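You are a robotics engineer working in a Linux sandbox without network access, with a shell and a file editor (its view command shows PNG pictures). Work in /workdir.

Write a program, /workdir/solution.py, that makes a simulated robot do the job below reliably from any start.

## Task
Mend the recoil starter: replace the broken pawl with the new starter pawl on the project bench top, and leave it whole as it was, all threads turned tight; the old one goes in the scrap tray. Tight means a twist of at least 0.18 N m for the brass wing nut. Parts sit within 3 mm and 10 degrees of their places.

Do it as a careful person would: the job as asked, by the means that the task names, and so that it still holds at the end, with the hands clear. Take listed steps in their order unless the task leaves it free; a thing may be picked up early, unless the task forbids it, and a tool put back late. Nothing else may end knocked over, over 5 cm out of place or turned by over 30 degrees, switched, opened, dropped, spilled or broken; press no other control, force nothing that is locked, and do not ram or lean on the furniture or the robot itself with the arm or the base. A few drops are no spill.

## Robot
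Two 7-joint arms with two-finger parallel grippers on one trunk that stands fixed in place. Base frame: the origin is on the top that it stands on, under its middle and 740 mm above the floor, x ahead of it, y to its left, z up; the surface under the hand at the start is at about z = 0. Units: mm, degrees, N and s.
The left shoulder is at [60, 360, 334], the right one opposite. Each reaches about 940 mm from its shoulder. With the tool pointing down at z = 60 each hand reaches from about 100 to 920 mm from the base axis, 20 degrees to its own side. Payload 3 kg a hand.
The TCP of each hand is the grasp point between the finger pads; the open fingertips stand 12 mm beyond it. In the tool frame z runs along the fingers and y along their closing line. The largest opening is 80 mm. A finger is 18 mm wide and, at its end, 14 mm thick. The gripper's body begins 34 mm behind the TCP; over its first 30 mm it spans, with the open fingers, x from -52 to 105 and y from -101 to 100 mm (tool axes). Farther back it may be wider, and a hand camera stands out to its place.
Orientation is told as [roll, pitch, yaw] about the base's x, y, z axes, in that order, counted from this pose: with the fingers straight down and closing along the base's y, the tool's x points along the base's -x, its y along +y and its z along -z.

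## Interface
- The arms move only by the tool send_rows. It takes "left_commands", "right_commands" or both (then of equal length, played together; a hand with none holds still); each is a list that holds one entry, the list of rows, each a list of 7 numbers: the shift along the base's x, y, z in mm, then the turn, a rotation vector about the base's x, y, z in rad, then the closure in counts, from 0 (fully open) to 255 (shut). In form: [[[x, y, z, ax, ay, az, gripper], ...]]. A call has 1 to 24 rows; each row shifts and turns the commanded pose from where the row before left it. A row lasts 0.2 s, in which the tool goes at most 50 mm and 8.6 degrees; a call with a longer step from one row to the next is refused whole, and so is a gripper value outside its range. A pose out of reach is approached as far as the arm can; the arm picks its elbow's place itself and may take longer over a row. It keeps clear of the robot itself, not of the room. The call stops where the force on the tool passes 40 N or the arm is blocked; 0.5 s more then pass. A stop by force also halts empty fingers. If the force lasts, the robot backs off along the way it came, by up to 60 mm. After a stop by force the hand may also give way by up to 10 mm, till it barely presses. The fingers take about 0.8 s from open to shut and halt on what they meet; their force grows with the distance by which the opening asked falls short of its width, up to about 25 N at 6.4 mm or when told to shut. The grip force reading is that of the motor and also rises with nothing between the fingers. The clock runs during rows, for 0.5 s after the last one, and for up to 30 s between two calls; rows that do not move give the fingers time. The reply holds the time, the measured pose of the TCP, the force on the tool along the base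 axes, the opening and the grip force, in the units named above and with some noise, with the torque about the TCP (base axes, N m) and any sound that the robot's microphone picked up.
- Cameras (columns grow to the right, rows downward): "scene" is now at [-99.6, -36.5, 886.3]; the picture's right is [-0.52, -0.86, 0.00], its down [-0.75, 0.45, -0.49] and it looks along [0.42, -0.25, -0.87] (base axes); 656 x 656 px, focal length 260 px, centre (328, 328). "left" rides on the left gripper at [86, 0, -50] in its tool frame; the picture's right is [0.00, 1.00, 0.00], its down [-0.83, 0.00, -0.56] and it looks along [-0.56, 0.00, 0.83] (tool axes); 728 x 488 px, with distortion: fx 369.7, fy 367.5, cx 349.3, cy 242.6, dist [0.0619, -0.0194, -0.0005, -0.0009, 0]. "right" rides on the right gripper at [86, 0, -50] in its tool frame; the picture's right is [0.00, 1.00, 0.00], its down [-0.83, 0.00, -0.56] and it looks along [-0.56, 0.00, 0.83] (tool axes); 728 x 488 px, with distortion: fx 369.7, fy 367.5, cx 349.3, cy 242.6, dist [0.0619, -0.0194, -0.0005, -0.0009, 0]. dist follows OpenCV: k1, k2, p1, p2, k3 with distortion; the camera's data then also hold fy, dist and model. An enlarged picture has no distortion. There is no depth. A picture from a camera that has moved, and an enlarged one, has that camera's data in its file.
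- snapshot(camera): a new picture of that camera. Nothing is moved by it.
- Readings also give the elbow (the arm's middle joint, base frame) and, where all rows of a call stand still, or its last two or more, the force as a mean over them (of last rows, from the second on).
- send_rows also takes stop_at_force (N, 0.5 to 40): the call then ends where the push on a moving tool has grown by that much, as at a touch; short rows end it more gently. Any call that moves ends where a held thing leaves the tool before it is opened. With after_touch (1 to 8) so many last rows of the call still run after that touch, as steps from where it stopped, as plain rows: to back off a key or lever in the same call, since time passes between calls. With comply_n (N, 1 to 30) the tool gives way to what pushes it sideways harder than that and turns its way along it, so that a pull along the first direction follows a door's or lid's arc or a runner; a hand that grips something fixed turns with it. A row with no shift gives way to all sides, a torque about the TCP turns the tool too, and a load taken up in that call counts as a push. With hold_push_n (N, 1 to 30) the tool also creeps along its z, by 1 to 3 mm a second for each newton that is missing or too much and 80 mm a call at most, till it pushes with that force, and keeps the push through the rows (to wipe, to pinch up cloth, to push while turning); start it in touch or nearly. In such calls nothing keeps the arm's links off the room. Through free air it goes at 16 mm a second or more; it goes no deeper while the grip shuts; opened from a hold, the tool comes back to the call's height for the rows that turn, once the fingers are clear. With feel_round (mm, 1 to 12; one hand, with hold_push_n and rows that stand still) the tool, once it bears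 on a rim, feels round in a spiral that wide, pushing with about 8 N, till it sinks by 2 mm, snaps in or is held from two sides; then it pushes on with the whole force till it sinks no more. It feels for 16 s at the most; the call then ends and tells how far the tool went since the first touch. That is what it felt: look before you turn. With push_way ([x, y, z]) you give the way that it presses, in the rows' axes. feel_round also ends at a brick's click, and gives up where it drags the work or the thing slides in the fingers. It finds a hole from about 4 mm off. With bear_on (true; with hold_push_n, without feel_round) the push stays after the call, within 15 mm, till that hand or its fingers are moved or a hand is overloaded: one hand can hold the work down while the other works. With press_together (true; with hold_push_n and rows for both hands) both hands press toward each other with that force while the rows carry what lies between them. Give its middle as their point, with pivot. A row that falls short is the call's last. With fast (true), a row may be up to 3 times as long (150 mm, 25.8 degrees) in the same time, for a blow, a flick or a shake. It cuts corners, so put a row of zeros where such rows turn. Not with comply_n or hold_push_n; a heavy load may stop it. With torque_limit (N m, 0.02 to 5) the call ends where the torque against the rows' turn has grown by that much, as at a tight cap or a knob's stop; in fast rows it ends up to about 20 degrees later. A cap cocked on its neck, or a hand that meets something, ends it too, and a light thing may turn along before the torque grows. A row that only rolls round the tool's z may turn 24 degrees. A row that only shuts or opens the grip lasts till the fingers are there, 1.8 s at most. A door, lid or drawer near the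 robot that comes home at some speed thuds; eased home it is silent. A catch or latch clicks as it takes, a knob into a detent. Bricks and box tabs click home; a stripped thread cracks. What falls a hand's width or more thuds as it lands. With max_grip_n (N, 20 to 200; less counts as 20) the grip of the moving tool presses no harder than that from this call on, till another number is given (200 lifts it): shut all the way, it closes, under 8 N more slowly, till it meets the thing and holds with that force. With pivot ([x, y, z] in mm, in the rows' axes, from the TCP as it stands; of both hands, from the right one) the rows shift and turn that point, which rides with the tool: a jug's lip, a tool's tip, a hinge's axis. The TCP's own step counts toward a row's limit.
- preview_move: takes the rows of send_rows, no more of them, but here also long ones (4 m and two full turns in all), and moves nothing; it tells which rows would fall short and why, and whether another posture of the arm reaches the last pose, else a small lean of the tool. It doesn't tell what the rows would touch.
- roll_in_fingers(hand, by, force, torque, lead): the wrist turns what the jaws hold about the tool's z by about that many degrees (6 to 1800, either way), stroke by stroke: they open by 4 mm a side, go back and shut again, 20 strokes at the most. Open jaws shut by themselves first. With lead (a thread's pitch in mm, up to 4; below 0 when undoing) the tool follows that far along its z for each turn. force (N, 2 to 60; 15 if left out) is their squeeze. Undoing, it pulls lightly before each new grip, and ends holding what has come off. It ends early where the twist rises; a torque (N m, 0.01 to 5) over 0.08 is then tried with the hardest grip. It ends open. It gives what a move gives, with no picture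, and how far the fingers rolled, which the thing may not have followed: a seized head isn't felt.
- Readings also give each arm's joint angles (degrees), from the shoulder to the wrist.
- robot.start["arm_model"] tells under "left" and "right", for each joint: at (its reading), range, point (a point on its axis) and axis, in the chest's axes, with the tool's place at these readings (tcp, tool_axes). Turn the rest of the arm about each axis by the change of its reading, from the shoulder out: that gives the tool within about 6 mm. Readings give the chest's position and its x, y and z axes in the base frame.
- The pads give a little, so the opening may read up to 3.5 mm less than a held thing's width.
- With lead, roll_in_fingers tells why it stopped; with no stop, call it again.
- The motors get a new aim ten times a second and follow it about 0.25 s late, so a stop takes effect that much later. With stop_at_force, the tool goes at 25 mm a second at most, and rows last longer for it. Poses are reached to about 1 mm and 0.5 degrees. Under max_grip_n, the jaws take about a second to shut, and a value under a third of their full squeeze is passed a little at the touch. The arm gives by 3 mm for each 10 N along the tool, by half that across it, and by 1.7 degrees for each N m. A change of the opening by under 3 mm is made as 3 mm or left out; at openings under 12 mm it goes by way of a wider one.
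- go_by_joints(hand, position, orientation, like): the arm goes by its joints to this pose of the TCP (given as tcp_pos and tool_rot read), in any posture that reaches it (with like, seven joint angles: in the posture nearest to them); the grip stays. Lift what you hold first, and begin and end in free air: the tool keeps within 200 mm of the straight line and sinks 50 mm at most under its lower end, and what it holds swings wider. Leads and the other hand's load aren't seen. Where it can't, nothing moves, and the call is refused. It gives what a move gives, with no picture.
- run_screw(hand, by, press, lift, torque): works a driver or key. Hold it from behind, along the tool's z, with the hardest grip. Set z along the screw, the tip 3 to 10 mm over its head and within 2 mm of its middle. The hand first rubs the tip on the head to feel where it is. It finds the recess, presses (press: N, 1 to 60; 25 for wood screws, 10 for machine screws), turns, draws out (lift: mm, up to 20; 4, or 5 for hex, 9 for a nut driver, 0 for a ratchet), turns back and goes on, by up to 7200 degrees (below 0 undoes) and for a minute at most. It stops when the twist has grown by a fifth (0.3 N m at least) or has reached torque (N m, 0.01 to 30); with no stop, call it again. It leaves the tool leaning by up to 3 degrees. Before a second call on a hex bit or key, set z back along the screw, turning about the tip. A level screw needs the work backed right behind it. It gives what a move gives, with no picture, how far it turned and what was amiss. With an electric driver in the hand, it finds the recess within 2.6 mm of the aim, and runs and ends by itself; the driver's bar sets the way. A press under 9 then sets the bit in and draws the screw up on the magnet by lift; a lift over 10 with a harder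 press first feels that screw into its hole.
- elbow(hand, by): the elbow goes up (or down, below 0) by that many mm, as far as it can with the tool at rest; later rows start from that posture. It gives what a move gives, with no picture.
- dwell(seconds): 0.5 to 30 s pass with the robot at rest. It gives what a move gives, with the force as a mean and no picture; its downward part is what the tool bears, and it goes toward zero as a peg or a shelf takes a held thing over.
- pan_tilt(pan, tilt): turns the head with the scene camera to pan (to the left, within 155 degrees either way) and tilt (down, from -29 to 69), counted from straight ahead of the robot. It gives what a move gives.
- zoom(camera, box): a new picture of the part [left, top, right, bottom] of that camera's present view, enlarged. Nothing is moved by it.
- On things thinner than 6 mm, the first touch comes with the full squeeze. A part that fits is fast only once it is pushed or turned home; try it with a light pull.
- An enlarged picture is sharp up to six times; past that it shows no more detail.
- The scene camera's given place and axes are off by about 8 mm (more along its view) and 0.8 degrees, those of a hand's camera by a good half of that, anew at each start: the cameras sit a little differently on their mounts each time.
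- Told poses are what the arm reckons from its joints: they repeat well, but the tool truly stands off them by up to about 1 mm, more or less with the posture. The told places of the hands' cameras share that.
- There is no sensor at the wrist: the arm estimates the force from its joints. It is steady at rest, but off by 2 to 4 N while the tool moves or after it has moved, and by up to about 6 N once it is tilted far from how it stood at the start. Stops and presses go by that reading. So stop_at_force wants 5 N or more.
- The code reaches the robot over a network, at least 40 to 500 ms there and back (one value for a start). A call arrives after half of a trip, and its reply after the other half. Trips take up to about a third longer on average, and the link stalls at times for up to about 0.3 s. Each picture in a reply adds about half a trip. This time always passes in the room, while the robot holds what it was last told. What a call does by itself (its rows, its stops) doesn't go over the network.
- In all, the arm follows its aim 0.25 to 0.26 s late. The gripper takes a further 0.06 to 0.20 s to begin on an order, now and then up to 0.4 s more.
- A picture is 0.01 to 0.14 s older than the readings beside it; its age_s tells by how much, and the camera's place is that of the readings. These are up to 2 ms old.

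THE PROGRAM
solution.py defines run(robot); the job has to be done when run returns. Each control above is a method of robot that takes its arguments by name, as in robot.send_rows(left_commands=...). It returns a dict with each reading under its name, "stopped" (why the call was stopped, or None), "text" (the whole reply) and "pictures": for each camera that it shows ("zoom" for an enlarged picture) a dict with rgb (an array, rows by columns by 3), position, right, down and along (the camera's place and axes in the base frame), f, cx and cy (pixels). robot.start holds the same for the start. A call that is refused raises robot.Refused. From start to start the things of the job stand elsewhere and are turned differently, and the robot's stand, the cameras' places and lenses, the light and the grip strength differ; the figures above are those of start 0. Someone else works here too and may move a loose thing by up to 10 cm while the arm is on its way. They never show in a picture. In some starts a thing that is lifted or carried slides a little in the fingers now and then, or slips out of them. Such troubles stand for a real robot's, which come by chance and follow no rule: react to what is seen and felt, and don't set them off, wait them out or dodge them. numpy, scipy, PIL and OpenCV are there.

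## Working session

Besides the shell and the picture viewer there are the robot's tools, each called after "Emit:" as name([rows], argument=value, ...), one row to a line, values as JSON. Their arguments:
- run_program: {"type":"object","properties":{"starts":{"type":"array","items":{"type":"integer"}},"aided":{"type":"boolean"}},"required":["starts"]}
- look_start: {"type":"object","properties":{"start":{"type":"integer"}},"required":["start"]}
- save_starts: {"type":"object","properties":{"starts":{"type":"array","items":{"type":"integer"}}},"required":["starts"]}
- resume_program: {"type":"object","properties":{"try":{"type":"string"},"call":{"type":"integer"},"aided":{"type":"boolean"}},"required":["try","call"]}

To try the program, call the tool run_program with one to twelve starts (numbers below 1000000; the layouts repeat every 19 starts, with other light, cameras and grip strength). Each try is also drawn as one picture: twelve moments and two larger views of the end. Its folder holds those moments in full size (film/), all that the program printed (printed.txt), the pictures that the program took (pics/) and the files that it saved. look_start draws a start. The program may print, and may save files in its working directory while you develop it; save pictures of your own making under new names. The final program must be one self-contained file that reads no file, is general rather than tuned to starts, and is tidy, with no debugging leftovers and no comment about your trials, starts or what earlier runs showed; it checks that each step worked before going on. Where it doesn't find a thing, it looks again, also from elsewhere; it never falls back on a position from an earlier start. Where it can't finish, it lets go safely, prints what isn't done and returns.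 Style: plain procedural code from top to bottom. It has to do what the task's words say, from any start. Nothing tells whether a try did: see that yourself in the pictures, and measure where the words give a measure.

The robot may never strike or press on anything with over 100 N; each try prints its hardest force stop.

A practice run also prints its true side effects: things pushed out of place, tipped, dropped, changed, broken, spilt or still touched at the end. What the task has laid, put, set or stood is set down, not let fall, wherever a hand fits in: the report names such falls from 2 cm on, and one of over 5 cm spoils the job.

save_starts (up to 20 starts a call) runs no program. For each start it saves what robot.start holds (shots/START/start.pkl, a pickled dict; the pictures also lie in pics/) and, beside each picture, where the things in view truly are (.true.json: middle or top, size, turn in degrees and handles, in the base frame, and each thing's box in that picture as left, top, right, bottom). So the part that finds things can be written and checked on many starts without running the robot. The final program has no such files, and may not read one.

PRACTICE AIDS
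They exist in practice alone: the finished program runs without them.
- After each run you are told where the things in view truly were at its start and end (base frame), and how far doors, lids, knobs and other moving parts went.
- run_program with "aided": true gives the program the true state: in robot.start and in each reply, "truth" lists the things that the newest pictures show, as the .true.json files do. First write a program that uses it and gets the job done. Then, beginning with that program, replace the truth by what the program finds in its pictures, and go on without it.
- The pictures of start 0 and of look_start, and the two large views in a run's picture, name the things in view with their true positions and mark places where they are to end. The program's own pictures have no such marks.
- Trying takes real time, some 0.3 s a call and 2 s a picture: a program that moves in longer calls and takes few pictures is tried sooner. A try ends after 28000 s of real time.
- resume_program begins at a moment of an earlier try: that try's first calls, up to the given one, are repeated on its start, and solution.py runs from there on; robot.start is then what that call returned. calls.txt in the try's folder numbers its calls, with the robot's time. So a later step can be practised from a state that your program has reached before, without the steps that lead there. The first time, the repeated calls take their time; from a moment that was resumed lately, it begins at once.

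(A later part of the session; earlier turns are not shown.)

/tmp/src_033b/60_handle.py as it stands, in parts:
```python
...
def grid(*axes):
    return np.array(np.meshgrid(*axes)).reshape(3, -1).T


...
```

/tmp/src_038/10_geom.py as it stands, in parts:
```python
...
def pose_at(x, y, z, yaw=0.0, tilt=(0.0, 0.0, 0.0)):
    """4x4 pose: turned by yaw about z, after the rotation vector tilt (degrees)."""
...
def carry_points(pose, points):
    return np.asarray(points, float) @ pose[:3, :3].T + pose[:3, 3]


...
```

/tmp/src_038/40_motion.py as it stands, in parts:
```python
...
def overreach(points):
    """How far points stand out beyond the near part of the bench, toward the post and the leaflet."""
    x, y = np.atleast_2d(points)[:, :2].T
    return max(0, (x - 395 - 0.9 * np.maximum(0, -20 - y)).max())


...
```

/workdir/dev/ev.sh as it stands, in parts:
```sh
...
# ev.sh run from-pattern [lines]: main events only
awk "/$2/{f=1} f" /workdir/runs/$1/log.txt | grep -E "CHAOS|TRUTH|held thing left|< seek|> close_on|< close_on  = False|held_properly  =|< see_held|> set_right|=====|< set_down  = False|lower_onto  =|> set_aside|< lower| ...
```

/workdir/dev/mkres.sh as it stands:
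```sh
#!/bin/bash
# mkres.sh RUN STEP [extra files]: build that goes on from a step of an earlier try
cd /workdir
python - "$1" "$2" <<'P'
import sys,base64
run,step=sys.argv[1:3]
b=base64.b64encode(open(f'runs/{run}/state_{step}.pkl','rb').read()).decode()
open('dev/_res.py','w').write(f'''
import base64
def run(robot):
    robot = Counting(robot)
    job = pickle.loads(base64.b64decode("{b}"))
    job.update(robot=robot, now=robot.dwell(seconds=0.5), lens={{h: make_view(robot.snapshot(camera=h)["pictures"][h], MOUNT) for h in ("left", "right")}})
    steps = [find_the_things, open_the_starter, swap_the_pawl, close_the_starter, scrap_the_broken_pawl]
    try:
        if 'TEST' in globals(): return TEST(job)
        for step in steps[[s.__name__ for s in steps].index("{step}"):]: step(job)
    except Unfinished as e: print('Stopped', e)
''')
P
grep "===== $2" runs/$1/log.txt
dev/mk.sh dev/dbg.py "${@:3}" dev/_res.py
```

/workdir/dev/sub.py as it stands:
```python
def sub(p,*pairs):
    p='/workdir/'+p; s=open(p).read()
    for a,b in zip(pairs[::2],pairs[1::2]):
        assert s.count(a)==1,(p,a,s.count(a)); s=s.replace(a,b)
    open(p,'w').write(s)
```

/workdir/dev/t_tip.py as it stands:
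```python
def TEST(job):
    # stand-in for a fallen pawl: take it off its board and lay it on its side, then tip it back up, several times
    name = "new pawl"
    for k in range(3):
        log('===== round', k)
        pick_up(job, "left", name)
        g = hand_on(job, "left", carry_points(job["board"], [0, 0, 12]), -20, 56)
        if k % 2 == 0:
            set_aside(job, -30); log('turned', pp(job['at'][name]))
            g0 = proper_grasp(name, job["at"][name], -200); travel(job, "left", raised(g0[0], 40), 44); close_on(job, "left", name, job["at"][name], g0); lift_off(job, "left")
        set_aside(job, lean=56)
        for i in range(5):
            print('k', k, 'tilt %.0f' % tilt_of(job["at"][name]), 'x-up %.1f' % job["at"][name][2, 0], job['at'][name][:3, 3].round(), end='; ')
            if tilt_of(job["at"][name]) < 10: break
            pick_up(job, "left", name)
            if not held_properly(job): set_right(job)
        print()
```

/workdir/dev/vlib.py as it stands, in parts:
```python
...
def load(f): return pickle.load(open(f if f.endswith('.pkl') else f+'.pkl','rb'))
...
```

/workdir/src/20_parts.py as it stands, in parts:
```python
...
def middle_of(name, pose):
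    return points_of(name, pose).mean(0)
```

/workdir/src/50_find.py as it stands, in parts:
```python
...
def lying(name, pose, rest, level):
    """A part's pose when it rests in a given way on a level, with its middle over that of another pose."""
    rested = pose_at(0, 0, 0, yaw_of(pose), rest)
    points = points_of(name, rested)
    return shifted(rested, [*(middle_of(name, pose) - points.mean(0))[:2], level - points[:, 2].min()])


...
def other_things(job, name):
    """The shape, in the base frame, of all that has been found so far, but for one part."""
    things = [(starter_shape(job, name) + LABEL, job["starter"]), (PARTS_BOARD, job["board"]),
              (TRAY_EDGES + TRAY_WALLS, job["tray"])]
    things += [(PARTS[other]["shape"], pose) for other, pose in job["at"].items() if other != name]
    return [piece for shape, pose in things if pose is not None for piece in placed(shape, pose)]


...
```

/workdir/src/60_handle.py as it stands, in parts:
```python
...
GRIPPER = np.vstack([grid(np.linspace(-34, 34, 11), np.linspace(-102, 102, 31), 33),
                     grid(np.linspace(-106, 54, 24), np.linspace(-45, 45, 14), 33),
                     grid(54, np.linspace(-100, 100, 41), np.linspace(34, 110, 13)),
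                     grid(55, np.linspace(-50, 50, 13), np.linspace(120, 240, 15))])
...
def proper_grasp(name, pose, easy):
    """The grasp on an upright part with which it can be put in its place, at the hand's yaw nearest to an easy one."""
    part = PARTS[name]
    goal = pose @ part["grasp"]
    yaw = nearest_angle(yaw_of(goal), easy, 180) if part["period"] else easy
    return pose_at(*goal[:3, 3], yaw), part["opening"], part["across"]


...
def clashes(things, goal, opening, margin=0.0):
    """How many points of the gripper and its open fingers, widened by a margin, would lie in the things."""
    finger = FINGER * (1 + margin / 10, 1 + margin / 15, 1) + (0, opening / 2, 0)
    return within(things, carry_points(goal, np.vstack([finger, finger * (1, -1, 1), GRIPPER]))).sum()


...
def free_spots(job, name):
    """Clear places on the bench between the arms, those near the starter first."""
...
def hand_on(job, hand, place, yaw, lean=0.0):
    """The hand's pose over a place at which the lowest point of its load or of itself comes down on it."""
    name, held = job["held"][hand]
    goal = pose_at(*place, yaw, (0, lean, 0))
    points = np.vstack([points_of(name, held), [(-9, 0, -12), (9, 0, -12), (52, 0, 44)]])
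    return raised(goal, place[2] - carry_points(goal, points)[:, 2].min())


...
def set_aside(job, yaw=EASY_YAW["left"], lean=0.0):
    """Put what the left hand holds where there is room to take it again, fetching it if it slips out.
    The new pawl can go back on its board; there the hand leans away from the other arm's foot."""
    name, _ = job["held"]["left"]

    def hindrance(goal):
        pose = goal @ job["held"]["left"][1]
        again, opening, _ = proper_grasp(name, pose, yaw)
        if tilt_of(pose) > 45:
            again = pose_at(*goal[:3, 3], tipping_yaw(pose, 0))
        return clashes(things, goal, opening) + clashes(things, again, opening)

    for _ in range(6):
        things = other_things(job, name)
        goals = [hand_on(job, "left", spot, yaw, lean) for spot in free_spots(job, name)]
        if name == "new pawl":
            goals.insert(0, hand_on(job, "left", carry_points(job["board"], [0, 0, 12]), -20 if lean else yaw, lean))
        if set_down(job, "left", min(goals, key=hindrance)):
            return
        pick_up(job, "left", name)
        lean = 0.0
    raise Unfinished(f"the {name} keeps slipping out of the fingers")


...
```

```bash
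cd /workdir && grep -E "> set_down.*t56|send#.*, 5[5-7]\.[0-9], -" runs/044_start18/log.txt | sed -E 's/^ +//; s/!! stopped in/!!/' | cut -c1-190 | head -24
```

```text
> set_down left (280.0 0.0 18.5|-85.0 t56.0)
send#29 l 9 t 373.5 [280.3, -0.3, 34.0] [0.4, 55.9, -84.6] F [-0.6, -0.3, 2.3] Tz -0.12 w 30.4 q3 -7.5 el [149.0, 104.0, 515.8] 
send#30 l 15 t 377.4 [280.9, -0.5, 17.8] [0.3, 55.7, -84.6] F [-0.3, -0.4, 3.0] Tz -0.12 w 30.4 q3 -8.5 el [148.0, 96.0, 505.9] !! row 15 (left hand): the force on the tool changed by as muc
send#31 l 2 t 378.8 [281.0, -0.3, 17.6] [0.3, 55.6, -84.7] F [-0.3, -0.5, 6.2] Tz -0.15 w 30.4 q3 -8.5 el [147.9, 96.9, 506.0] !! row 2 (left hand): the force on the tool changed by as much 
send#32 l 2 t 380.2 [281.0, -0.1, 17.6] [0.3, 55.6, -84.7] F [-0.5, 0.0, 6.0] Tz -0.05 w 30.4 q3 -8.5 el [147.9, 96.9, 506.0] !! row 2 (left hand): the force on the tool changed by as much a
send#33 l 1 t 381.9 [281.0, -0.1, 17.5] [0.2, 55.5, -84.7] F [0.0, -1.5, 2.2] Tz 0.03 w 43.6 q3 -8.5 el [147.9, 96.9, 506.0] 
> set_down left (280.0 0.0 18.5|-85.0 t56.0)
send#70 l 10 t 489.6 [280.7, -0.2, 33.7] [0.0, 56.1, -84.9] F [-1.8, -1.6, -0.1] Tz -0.34 w 30.6 q3 16.7 el [218.0, 135.1, 510.0] 
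send#71 l 14 t 492.7 [280.8, -0.5, 21.7] [0.0, 56.1, -84.9] F [-1.4, 0.3, 1.3] Tz -0.09 w 30.6 q3 16.4 el [220.8, 131.1, 501.9] !! row 12 (left hand): the force on the tool changed by as muc
send#72 l 5 t 494.1 [280.6, -0.5, 21.6] [0.0, 56.1, -84.9] F [-1.6, -0.2, 0.7] Tz -0.11 w 30.6 q3 16.4 el [220.8, 131.1, 501.9] !! row 3 (left hand): the force on the tool changed by as much
send#73 l 5 t 495.5 [280.7, -0.6, 21.7] [0.0, 56.1, -84.9] F [-1.5, -0.1, 1.3] Tz -0.16 w 30.6 q3 16.4 el [220.8, 131.1, 501.9] !! row 3 (left hand): the force on the tool changed by as much
send#74 l 1 t 496.6 [280.7, -0.6, 21.6] [0.0, 56.1, -84.9] F [-1.3, -0.1, 0.2] Tz -0.14 w 43.6 q3 16.4 el [220.8, 131.1, 501.9] 
> set_down left (280.0 0.0 18.5|-85.0 t56.0)
send#134 l 10 t 618.7 [279.7, 0.0, 33.7] [0.2, 56.2, -84.6] F [-1.4, -0.7, 2.3] Tz -0.29 w 30.1 q3 -9.0 el [145.0, 101.9, 514.9] 
send#135 l 14 t 621.4 [279.7, 0.1, 24.5] [0.2, 56.1, -84.6] F [1.1, -0.4, 1.4] Tz 0.06 w 30.1 q3 -8.8 el [146.9, 97.9, 509.0] !! row 10 (left hand): the force on the tool changed by as much 
send#136 l 7 t 622.7 [279.8, -0.2, 24.3] [0.2, 56.1, -84.6] F [1.0, -0.7, 1.2] Tz 0.06 w 30.1 q3 -8.7 el [146.9, 97.9, 509.0] !! row 3 (left hand): the force on the tool changed by as much a
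send#137 l 7 t 624.0 [279.8, -0.2, 24.3] [0.2, 56.1, -84.6] F [0.9, -0.9, 1.5] Tz -0.05 w 30.1 q3 -8.7 el [146.9, 97.9, 509.0] !! row 3 (left hand): the force on the tool changed by as much 
send#138 l 1 t 625.1 [279.8, -0.2, 24.2] [0.2, 56.1, -84.6] F [0.8, -1.0, 1.1] Tz -0.06 w 44.1 q3 -8.7 el [146.9, 97.9, 509.0] 
> set_down left (280.0 0.0 18.5|-85.0 t56.0)
send#210 l 10 t 776.2 [280.7, -0.2, 34.4] [0.2, 56.0, -84.5] F [-1.3, -0.5, 1.0] Tz -0.14 w 30.6 q3 -24.3 el [98.0, 85.1, 504.9] 
send#211 l 15 t 779.7 [280.2, -0.7, 17.9] [0.2, 55.9, -84.6] F [-1.4, 0.2, 3.4] Tz -0.36 w 30.6 q3 -23.4 el [100.1, 79.1, 495.2] !! row 14 (left hand): the force on the tool changed by as mu
send#212 l 2 t 781.0 [280.2, -0.5, 17.8] [0.2, 55.8, -84.6] F [-0.5, 0.0, 4.5] Tz -0.16 w 30.6 q3 -23.4 el [100.1, 79.1, 495.2] !! row 2 (left hand): the force on the tool changed by as much
send#213 l 2 t 782.2 [280.2, -0.4, 17.7] [0.1, 55.8, -84.6] F [-1.0, 0.0, 1.6] Tz -0.33 w 30.6 q3 -23.3 el [100.1, 79.1, 495.2] !! row 2 (left hand): the force on the tool changed by as much
send#214 l 1 t 783.3 [280.1, -0.5, 17.7] [0.1, 55.8, -84.6] F [-1.0, -0.5, 1.7] Tz -0.26 w 43.6 q3 -23.3 el [100.1, 79.1, 495.2] 
```

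```bash
cd /workdir && python - <<'E'
exec(open('dev/sub.py').read())
sub('src/60_handle.py',
'grid(np.linspace(-106, 54, 24), np.linspace(-45, 45, 14), 33)','grid(np.linspace(-106, 42, 23), np.linspace(-45, 45, 14), 33)',
'grid(54, np.linspace(-100, 100, 41), np.linspace(34, 110, 13))','grid(53, np.linspace(-100, 100, 41), np.linspace(44, 110, 12))')
E
cat > /tmp/t7.py <<'E'
exec(open('dev/vlib.py').read())
import collections
seen=set()
for f in sorted(glob.glob('runs/03[578]_start*/state_close_the_starter.pkl')):
    k=int(f.split('start')[1].split('/')[0])%19
    if k in seen: continue
    seen.add(k)
    job=pickle.load(open(f,'rb')); name='new pawl'; job['on'].pop(name)
    pose=lying(name,pose_at(0,0,0,0),(0,-90,0),0); held=np.linalg.inv(pose_at(*middle_of(name,pose)[:2],14))@pose
    job['held']['left']=(name,held); things=other_things(job,name); out=[]
    for yaw in (-40,-20,0):
        goal=hand_on(job,'left',carry_points(job['board'],[0,0,12]),yaw,56)
        again,o,_=proper_grasp(name,goal@held,yaw)
        out.append((int(clashes(things,goal,44)),int(clashes(things,again,44)),round(overreach(carry_points(goal,GRIPPER)))))
    print(k,job['board'][:2,3].round(),out,'bench',min(clashes(things,hand_on(job,'left',s,-85,56),44) for s in free_spots(job,name)))
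E
python /tmp/t7.py
```

```text
0 [ 165. -106.] [(1, 0, 0), (13, 0, 0), (18, 0, 0)] bench 35
1 [ 163. -113.] [(0, 0, 0), (3, 0, 0), (3, 0, 0)] bench 38
2 [ 147. -125.] [(2, 0, 0), (3, 0, 0), (1, 0, 0)] bench 22
3 [ 141. -122.] [(0, 0, 0), (8, 0, 0), (4, 0, 0)] bench 28
4 [ 182. -112.] [(24, 0, 0), (0, 0, 0), (42, 0, 0)] bench 26
5 [ 201. -134.] [(0, 0, 0), (12, 0, 0), (8, 0, 0)] bench 27
6 [ 179. -137.] [(0, 0, 0), (4, 0, 0), (17, 0, 0)] bench 5
7 [ 178. -116.] [(0, 0, 0), (3, 0, 0), (7, 0, 0)] bench 24
8 [ 170. -117.] [(0, 0, 0), (4, 0, 0), (10, 0, 0)] bench 24
9 [ 210. -138.] [(73, 0, 0), (110, 0, 0), (64, 0, 0)] bench 22
10 [ 161. -106.] [(1, 0, 0), (37, 0, 0), (10, 0, 0)] bench 34
11 [ 141. -124.] [(0, 0, 0), (3, 0, 0), (5, 0, 0)] bench 22
13 [ 158. -144.] [(0, 0, 0), (10, 0, 0), (76, 0, 0)] bench 7
17 [ 169. -113.] [(1, 0, 0), (5, 0, 0), (18, 0, 0)] bench 39
12 [ 137. -125.] [(2, 0, 0), (3, 0, 0), (2, 0, 0)] bench 28
15 [ 180. -111.] [(11, 0, 0), (39, 0, 0), (10, 0, 0)] bench 25
```

```bash
cd /workdir && python - <<'E'
exec(open('dev/sub.py').read())
sub('src/60_handle.py',
'''        goals = [hand_on(job, "left", spot, yaw, lean) for spot in free_spots(job, name)]
        if name == "new pawl":
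            goals.insert(0, hand_on(job, "left", carry_points(job["board"], [0, 0, 12]), -20 if lean else yaw, lean))
''','''        places = [(spot, yaw) for spot in free_spots(job, name)]
        if name == "new pawl":
            places[:0] = product([carry_points(job["board"], [0, 0, 12])], (-40, -30, -20, -50) if lean else [yaw])
        goals = [hand_on(job, "left", *place, lean) for place in places]
''')
E
awk 'length>120' src/*.py; sed -i 's/^    for k in range(3):/    job["on"].update({"broken pawl": SEATS[0], "sound pawl": SEATS[1]})\n    for k in range(3):/' dev/t_tip.py && dev/mkres.sh 040_start18 swap_the_pawl dev/t_tip.py
```

```text
===== swap_the_pawl after call 139
```

Emit:
resume_program(try="040_start18", call=139, aided=true)

```text
start 18: the program ran to its end; ended at 1850 s after 574 calls; force stops 1, the hardest at 40 N; side effects: none; picture: runs/045_start18/film.png
truly, at the start (base frame, mm): recoil starter middle [285.0, -326.0, 44.0], turned -34.0 degrees; guide plate middle [267.0, -314.0, 68.0], turned -34.0 degrees; scrap tray inside top [476.0, -466.0, 4.0], turned -39.0 degrees; leaflet middle [668.0, -167.0, 133.0], turned -56.0 degrees; scrap tray middle [476.0, -466.0, 15.0], turned -39.0 degrees
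truly, at the end (base frame, mm): recoil starter middle [298.0, -325.0, 44.0], turned -32.0 degrees; guide plate middle [220.0, -39.0, 6.0], turned -32.0 degrees; starter pawl middle [142.0, -121.0, 18.0], turned 82.0 degrees; scrap tray inside top [476.0, -466.0, 4.0], turned -39.0 degrees; parts board middle [142.0, -124.0, 6.0], turned -53.0 degrees; blue painting t-shirt middle [-181.0, 71.0, 44.0], its own corners (two of the hem, then the upper outer ends) [[-253.0, 132.0, 3.0], [-160.0, 77.0, 2.0], [-329.0, 37.0, 12.0], [-187.0, 162.0, 1.0]], the middle of its top edge [-125.0, -29.0, 4.0], 12% lying open
k 0 tilt 90 x-up 1.0 [ 133. -116.   18.]; k 0 tilt 94 x-up 1.0 [ 140. -127.   18.]; k 0 tilt 90 x-up 1.0 [ 147. -127.   18.]; k 0 tilt 90 x-up -1.0 [ 137. -123.   19.]; k 0 tilt 2 x-up 0.0 [ 141. -122.   14.]; 
k 1 tilt 90 x-up 1.0 [ 130. -115.   18.]; k 1 tilt 93 x-up 1.0 [ 141. -128.   18.]; k 1 tilt 91 x-up 1.0 [ 156. -122.   19.]; k 1 tilt 1 x-up -0.0 [ 142. -120.   13.]; 
k 2 tilt 90 x-up -1.0 [ 134. -116.   18.]; k 2 tilt 94 x-up -1.0 [ 140. -127.   20.]; k 2 tilt 1 x-up 0.0 [ 142. -120.   13.];
```

```bash
cd /workdir; r=$(ls -d runs/*_start18 | tail -1); grep -E "> set_down.*t56|send#.*, 5[5-7]\.[0-9], -" $r/log.txt | sed -E 's/^ +//; s/!! stopped in/!!/; s/ t [0-9.]+ / /' | cut -c1-165 | awk '/set_down/{c=0} c++<3' | head -24; grep "TRUTH" $r/log.txt | grep -v pawl | sed -E 's/^ +//'
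```

```text
> set_down left (141.7 -122.0 30.5|-40.0 t56.0)
send#29 l 10 [141.5, -121.2, 45.5] [-0.5, 56.3, -40.5] F [-0.9, -0.6, 2.3] Tz -0.21 w 30.4 q3 -2.2 el [149.9, 90.0, 494.0] 
send#30 l 14 [141.5, -121.5, 27.5] [-0.4, 56.3, -40.5] F [1.1, -2.0, 2.1] Tz -0.07 w 30.4 q3 -1.9 el [151.9, 84.0, 481.9] 
> set_down left (141.7 -122.0 30.5|-40.0 t56.0)
> set_down left (141.7 -122.0 30.5|-40.0 t56.0)
> set_down left (141.7 -122.0 30.5|-40.0 t56.0)
send#209 l 10 [141.2, -121.8, 45.5] [-0.2, 55.9, -40.1] F [-0.7, -0.8, 2.2] Tz -0.05 w 29.9 q3 -8.9 el [130.9, 84.2, 493.1] 
send#210 l 14 [141.2, -121.9, 27.0] [-0.1, 55.9, -40.1] F [-0.2, 0.9, 4.0] Tz 0.08 w 29.9 q3 -8.5 el [133.1, 78.1, 481.0] 
> set_down left (141.7 -122.0 30.5|-40.0 t56.0)
send#234 l 10 [142.7, -121.6, 46.1] [0.0, 55.9, -39.6] F [-0.4, -0.1, 3.1] Tz -0.04 w 30.4 q3 -15.8 el [111.9, 77.9, 490.2] 
send#235 l 15 [141.8, -121.8, 28.1] [0.0, 55.9, -39.6] F [-0.5, -2.3, 2.3] Tz -0.23 w 30.4 q3 -16.4 el [111.1, 71.1, 478.2] 
> set_down left (141.7 -122.0 33.8|-40.0 t56.0)
send#424 l 9 [141.5, -122.4, 48.0] [-0.2, 55.8, -40.4] F [1.4, -0.3, 3.8] Tz 0.18 w 24.8 q3 5.6 el [169.9, 98.9, 496.1] 
send#425 l 14 [141.4, -122.8, 34.5] [-0.1, 55.8, -40.3] F [-0.4, 0.3, 4.8] Tz 0.05 w 24.8 q3 5.6 el [172.0, 94.0, 487.1] !! row 14 (left hand): the force on the tool
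> set_down left (141.7 -122.0 30.5|-40.0 t56.0)
send#483 l 9 [141.3, -122.5, 45.6] [-0.1, 55.9, -40.0] F [-0.6, -1.0, 1.8] Tz -0.07 w 30.4 q3 -20.4 el [99.0, 72.9, 486.1] 
send#484 l 14 [141.6, -122.3, 27.6] [-0.1, 55.9, -40.0] F [0.4, 0.1, 3.6] Tz -0.11 w 30.4 q3 -19.6 el [101.2, 68.0, 474.0] 
> set_down left (141.7 -122.0 30.5|-40.0 t56.0)
TRUTH recoil starter [298.0, -325.0, 44.0] -32.0 0
TRUTH guide plate [220.0, -39.0, 6.0] -32.0 0
TRUTH brass wing nut [279.0, -100.0, 9.0] -86.0 0
TRUTH parts board [142.0, -122.0, 6.0] -53.0 0
```

```bash
cd /workdir && ls src dev runs | tail -80 && wc -l src/*.py && awk 'length>120 {print FILENAME": "FNR}' src/*.py
```

```text
028_start13
029_start1
029_start11
029_start2
029_start3
029_start5
029_start7
029_start8
029_start9
030_start9
031_start9
032_start9
033_start0
033_start1
033_start10
033_start12
033_start14
033_start16
033_start3
033_start6
034_start0
034_start1
034_start10
034_start16
035_start38
035_start39
035_start40
035_start41
035_start42
035_start43
035_start44
035_start45
035_start46
035_start47
035_start48
035_start49
036_start47
037_start10
037_start13
037_start15
037_start17
037_start18
037_start2
037_start4
037_start5
037_start7
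037_start9
038_start11
038_start12
038_start15
038_start18
038_start3
038_start6
038_start8
038_start9
039_start8
040_start12
040_start14
040_start18
040_start3
040_start5
040_start8
041_start14
042_start18
043_start14
044_start18
045_start18

src:
00_head.py
10_geom.py
20_parts.py
30_vision.py
32_search.py
35_camera.py
40_motion.py
50_find.py
60_handle.py
70_nut.py
80_job.py
    7 src/00_head.py
  142 src/10_geom.py
   70 src/20_parts.py
  129 src/30_vision.py
  101 src/32_search.py
   52 src/35_camera.py
  179 src/40_motion.py
  306 src/50_find.py
  332 src/60_handle.py
  131 src/70_nut.py
  135 src/80_job.py
 1584 total
```

```bash
cd /workdir && cat src/00_head.py src/10_geom.py src/20_parts.py
```

```text
from itertools import chain, product

import cv2
import numpy as np
from scipy.spatial.transform import Rotation


# ---------------------------------------------------------------- poses

def pose_at(x, y, z, yaw=0.0, tilt=(0.0, 0.0, 0.0)):
    """4x4 pose: turned by yaw about z, after the rotation vector tilt (degrees)."""
    a = np.radians(yaw)
    pose = np.eye(4)
    pose[:2, :2] = [[np.cos(a), -np.sin(a)], [np.sin(a), np.cos(a)]]
    if any(tilt):
        pose[:3, :3] = pose[:3, :3] @ Rotation.from_rotvec(tilt, degrees=True).as_matrix()
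    pose[:3, 3] = x, y, z
    return pose


def carry_points(pose, points):
    return np.asarray(points, float) @ pose[:3, :3].T + pose[:3, 3]


def grid(*axes):
    return np.array(np.meshgrid(*axes)).reshape(3, -1).T


def yaw_of(pose):
    return np.degrees(np.arctan2(pose[1, 0], pose[0, 0]))


def tilt_of(pose):
    return np.degrees(np.arccos(np.clip(pose[2, 2], -1, 1)))


def raised(pose, by):
    return pose_at(0, 0, by) @ pose


def nearest_angle(angle, near, period=360.0):
    return (angle - near + period / 2) % period - period / 2 + near


# ---------------------------------------------------------------- shapes
# A shape is a list of pieces. A piece has points along its edges with their
# directions, and, if it is a convex solid, the planes that bound it.

def line(corners, spacing=0.8, closed=False):
    corners = np.asarray(corners, float)
    ends = np.roll(corners, -1, 0) if closed else corners[1:]
    points, ways = [], []
    for a, b in zip(corners, ends):
        length = np.linalg.norm(b - a)
        count = max(1, round(length / spacing))
        points.append(a + np.outer((np.arange(count) + 0.5) / count, b - a))
        ways.append(np.tile((b - a) / length, (count, 1)))
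    return {"points": np.vstack(points), "ways": np.vstack(ways)}


def ring(radius, z, spacing=0.8):
    a = np.linspace(0, 2 * np.pi, max(12, round(2 * np.pi * radius / spacing)), endpoint=False)
    return {"points": np.c_[radius * np.cos(a), radius * np.sin(a), z + 0 * a],
            "ways": np.c_[-np.sin(a), np.cos(a), 0 * a]}


def joined(pieces):
    return {key: np.vstack([piece[key] for piece in pieces]) for key in ("points", "ways")}


def walls(outline, low, high):
    """Bounding planes of a prism on a convex, anticlockwise outline."""
    outline = np.asarray(outline, float)
    side = np.roll(outline, -1, 0) - outline
    normal = np.c_[side[:, 1], -side[:, 0]] / np.linalg.norm(side, axis=1)[:, None]
    planes = np.c_[normal, np.zeros(len(normal)), -(normal * outline).sum(1)]
    return np.vstack([planes, [0, 0, 1, -high], [0, 0, -1, low]])


def prism(outline, low, high, spacing=0.8, uprights=None):
    edges = [line([(x, y, z) for x, y in outline], spacing, True) for z in (low, high)]
    edges += [line([(x, y, low), (x, y, high)], spacing) for x, y in uprights or outline]
    return dict(joined(edges), planes=walls(outline, low, high))


def box(x0, x1, y0, y1, low, high, spacing=0.8):
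    return prism([(x0, y0), (x1, y0), (x1, y1), (x0, y1)], low, high, spacing)


def cylinder(radius, low, high, spacing=0.8):
    a = np.linspace(0, 2 * np.pi, 32, endpoint=False)
    return dict(joined([ring(radius, low, spacing), ring(radius, high, spacing)]),
                planes=walls(radius * np.c_[np.cos(a), np.sin(a)], low, high),
                barrel=(radius, low, high, spacing), frame=np.eye(4))


def screen(piece):
    """A solid that only hides what is behind it."""
    return {"points": np.zeros((0, 3)), "ways": np.zeros((0, 3)), "planes": piece["planes"]}


def placed(shape, pose):
    out = []
    for piece in shape:
        piece = dict(piece, points=carry_points(pose, piece["points"]), ways=piece["ways"] @ pose[:3, :3].T)
        if "planes" in piece:
            piece["planes"] = piece["planes"] @ np.linalg.inv(pose)
        if "frame" in piece:
            piece["frame"] = pose @ piece["frame"]
        out.append(piece)
    return out


def within(shape, points, depth=0.0):
    """Which points lie in one of a shape's solids, by more than a depth."""
    return np.any([(points @ piece["planes"][:, :3].T + piece["planes"][:, 3]).max(1) < -depth
                   for piece in shape if "planes" in piece], 0)


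def edges_seen(shape, eye, screens=()):
    """Edge points of a shape, with their directions, that neither it nor the screens hide from the eye."""
    edges = []
    for piece in shape:
        own = [piece]
        if "barrel" in piece:
            radius, low, high, spacing = piece["barrel"]
            x, y, _ = carry_points(np.linalg.inv(piece["frame"]), eye)
            spread = np.arccos(min(1.0, radius / max(np.hypot(x, y), 1e-6)))
            for a in np.arctan2(y, x) + np.array([spread, -spread]):
                ends = [(radius * np.cos(a), radius * np.sin(a), z) for z in (low, high)]
                own.append(line(carry_points(piece["frame"], ends), spacing))
        own = joined(own)
        free = np.ones(len(own["points"]), bool)
        for other in shape:
            if "planes" in piece and "planes" in other and other is not piece:
                free &= (own["points"] @ other["planes"][:, :3].T + other["planes"][:, 3]).max(1) > 0.05
        edges.append({key: own[key][free] for key in own})
    edges = joined(edges)
    points, ways = edges["points"], edges["ways"]
    for piece in [*shape, *screens]:
        if "planes" in piece and len(points):
            normals = piece["planes"][:, :3].T
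            start = points @ normals + piece["planes"][:, 3] + 0.12
            slope = (eye - points) @ normals
            crossing = -start / np.where(abs(slope) < 1e-9, 1e-9, slope)
            enter = np.where(slope < 0, crossing, 0).max(1)
            leave = np.where(slope >= 0, crossing, 1).min(1)
            points, ways = points[enter >= leave], ways[enter >= leave]
    return points, ways
# ---------------------------------------------------------------- the things, in mm
# The starter's origin is on the bench under its stud, with x toward the pull handle.
# A part's origin is in the middle of its underside; a pawl's y runs from its eye to its tip.

REEL_Z, PLATE_Z, NUT_Z, THREAD_Z, PITCH = 49.0, 62.0, 74.0, 81.5, 1.25
SEATS = [pose_at(31, 0, REEL_Z), pose_at(-31, 0, REEL_Z, 180)]

EYE = placed([cylinder(5.5, 0, 11)], pose_at(0, -10, 0))
PAWL = EYE + [prism([(4.5, -6.8), (5.3, -2), (5.3, 9.5), (-5.3, 15.5), (-5.3, -2), (-4.5, -6.8)], 0, 11,
                    uprights=[(5.3, 9.5), (-5.3, 15.5)])]
BEVELLED_PAWL = placed([cylinder(5.6, 0.6, 10.6), ring(5.1, 11.1), ring(3.65, 11.1)], pose_at(0, -10.1, 0)) + [
    prism([(4.3, -6.6), (5.1, -2), (5.2, 9.45), (-5.3, 15.4), (-5.1, -2), (-4.3, -6.6)], 0, 11.1,
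          uprights=[(5.5, 9.7), (-5.5, 16.1)])]
STUMP = EYE + [prism([(4.5, -6.8), (5.3, -2), (5.3, 7.5), (-0.8, 4), (-0.8, -6.8)], 0, 11, uprights=[(5.3, 7.5)]),
               prism([(-0.8, -6.8), (-0.8, 4), (-5.3, 6.5), (-5.3, -2), (-4.5, -6.8)], 0, 11,
                     uprights=[(-5.3, 6.5)])]
PLATE = [cylinder(28.8, 0, 11.3, 1.5), ring(28.8, 8.4, 1.5), ring(4.6, 11.8), ring(25.7, -0.2, 1.5)]
WING = placed([prism([(8, 1), (13, 3), (18.5, 9.5), (18.5, 17.5), (14.5, 18), (8, 9.5)], -1.8, 1.8)],
              pose_at(0, 0, 0, 0, (90, 0, 0)))
NUT = [cylinder(8.6, 0, 10.6), ring(4.65, 10.7)] + WING + placed(WING, pose_at(0, 0, 0, 180))

RIM = [ring(65.68, REEL_Z, 3), ring(72.45, 50, 3), ring(75.56, 49.62, 3)]
BOARD = [(-92.5, -87.6), (136.6, -87.6), (136.6, 87.6), (-92.5, 87.6)]
HOUSING = RIM + [line([(x, y, 19.1) for x, y in BOARD], 4, True), screen(prism(BOARD, 0, 19)),
                 screen(cylinder(75, 20, 48.5)), screen(box(75, 127, -9, 9, 28, 48)),
                 screen(box(104, 128, -41, 41, 24, 51))]
for lug in (-57.8, 57.7), (57.8, 57.7), (57.8, -57.7):
    HOUSING += placed([ring(10.1, 21.5, 1.5)], pose_at(*lug, 0))
LABEL = [line([(81.4, -77.1, 20), (131, -77.1, 20), (131, -62.8, 20), (81.4, -62.8, 20)], 2.5, True)]
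SPINDLE = [cylinder(12.95, REEL_Z, 60.5, 1.5), cylinder(7, 61, 70), cylinder(3.9, 70, 85.5), ring(2.95, 88.1)]
PIN_AND_RIBS = (placed([cylinder(2.5, 0, 9)], pose_at(0, -10, 0))
                + [box(x, x + 2.9, -3, 10.7, 0, 3.9, 1.5) for x in (-9.2, 6.3)])
TRAY_EDGES = [line([(x, y, z), (-x, y, z), (-x, -y, z), (x, -y, z)], 3, True)
              for x, y, z in ((70, 55, 30), (65, 50, 30), (70, 55, 0), (65, 50, 4))]
TRAY = TRAY_EDGES[:2]
TRAY_WALLS = [screen(box(*wall, 0, 30)) for wall in ((-70, 70, 50, 55), (-70, 70, -55, -50), (65, 70, -55, 55),
                                                     (-70, -65, -55, 55))]
PARTS_BOARD = [box(-55, 55, -50, 50, 0, 12, 2.5),
               line([(35, -31, 12.1), (-35, -31, 12.1), (-35, -45.5, 12.1), (35, -45.5, 12.1)], 2.5, True)]
BENCH = [screen(box(-2000, 2000, -2000, 2000, -100, 0, 1000))]

UPRIGHT = (0, 0, 0)
PAWL_RESTS = [UPRIGHT, (0, 90, 0), (0, -90, 0), (0, 180, 0)]
PLATE_RESTS = [UPRIGHT] + [(tilt, 0, 0) for tilt in (20, 40, 60, 90, 130, 155, 180)]
NUT_RESTS = [UPRIGHT, (90, 0, 0), (88, 17, -17), (88, -17, 17), (133, 0, 0), (180, 0, 0)]
ANY_WAY = [(tilt * np.cos(a), tilt * np.sin(a), 0) for tilt in (30, 60, 90, 120, 150)
           for a in np.radians(range(0, 360, 45))]

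# grasp: the hand's pose on the part; across: the part's width there; opening: the jaws' on the way to it;
# period: the turn after which it looks the same (0: any); lift: how far it rises to clear its pin or stud;
# rests: the ways in which it can lie, as rotation vectors; finer: shapes that fit it better from very near.
PARTS = {
    "wing nut": dict(shape=NUT, size=20, grasp=pose_at(0, 0, 15.5), across=17.2, opening=48, period=180,
                     lift=16, rests=NUT_RESTS),
    "guide plate": dict(shape=PLATE, size=31, grasp=pose_at(0, 0, 15), across=57.5, opening=80, period=0,
                        lift=19, rests=PLATE_RESTS),
    "broken pawl": dict(shape=STUMP, size=17, grasp=pose_at(0, -4, 18.3), across=22.2, opening=36, period=360,
                        lift=13, rests=PAWL_RESTS + [(-90, 0, 0)]),
    "new pawl": dict(shape=PAWL, size=17, grasp=pose_at(-2.1, 0, 15, 11.7), across=30.8, opening=44, period=360,
                     lift=13, rests=PAWL_RESTS, finer=[BEVELLED_PAWL]),
}
PARTS["sound pawl"] = PARTS["new pawl"]


def points_of(name, pose):
    return carry_points(pose, joined(PARTS[name]["shape"])["points"])


def middle_of(name, pose):
    return points_of(name, pose).mean(0)
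```

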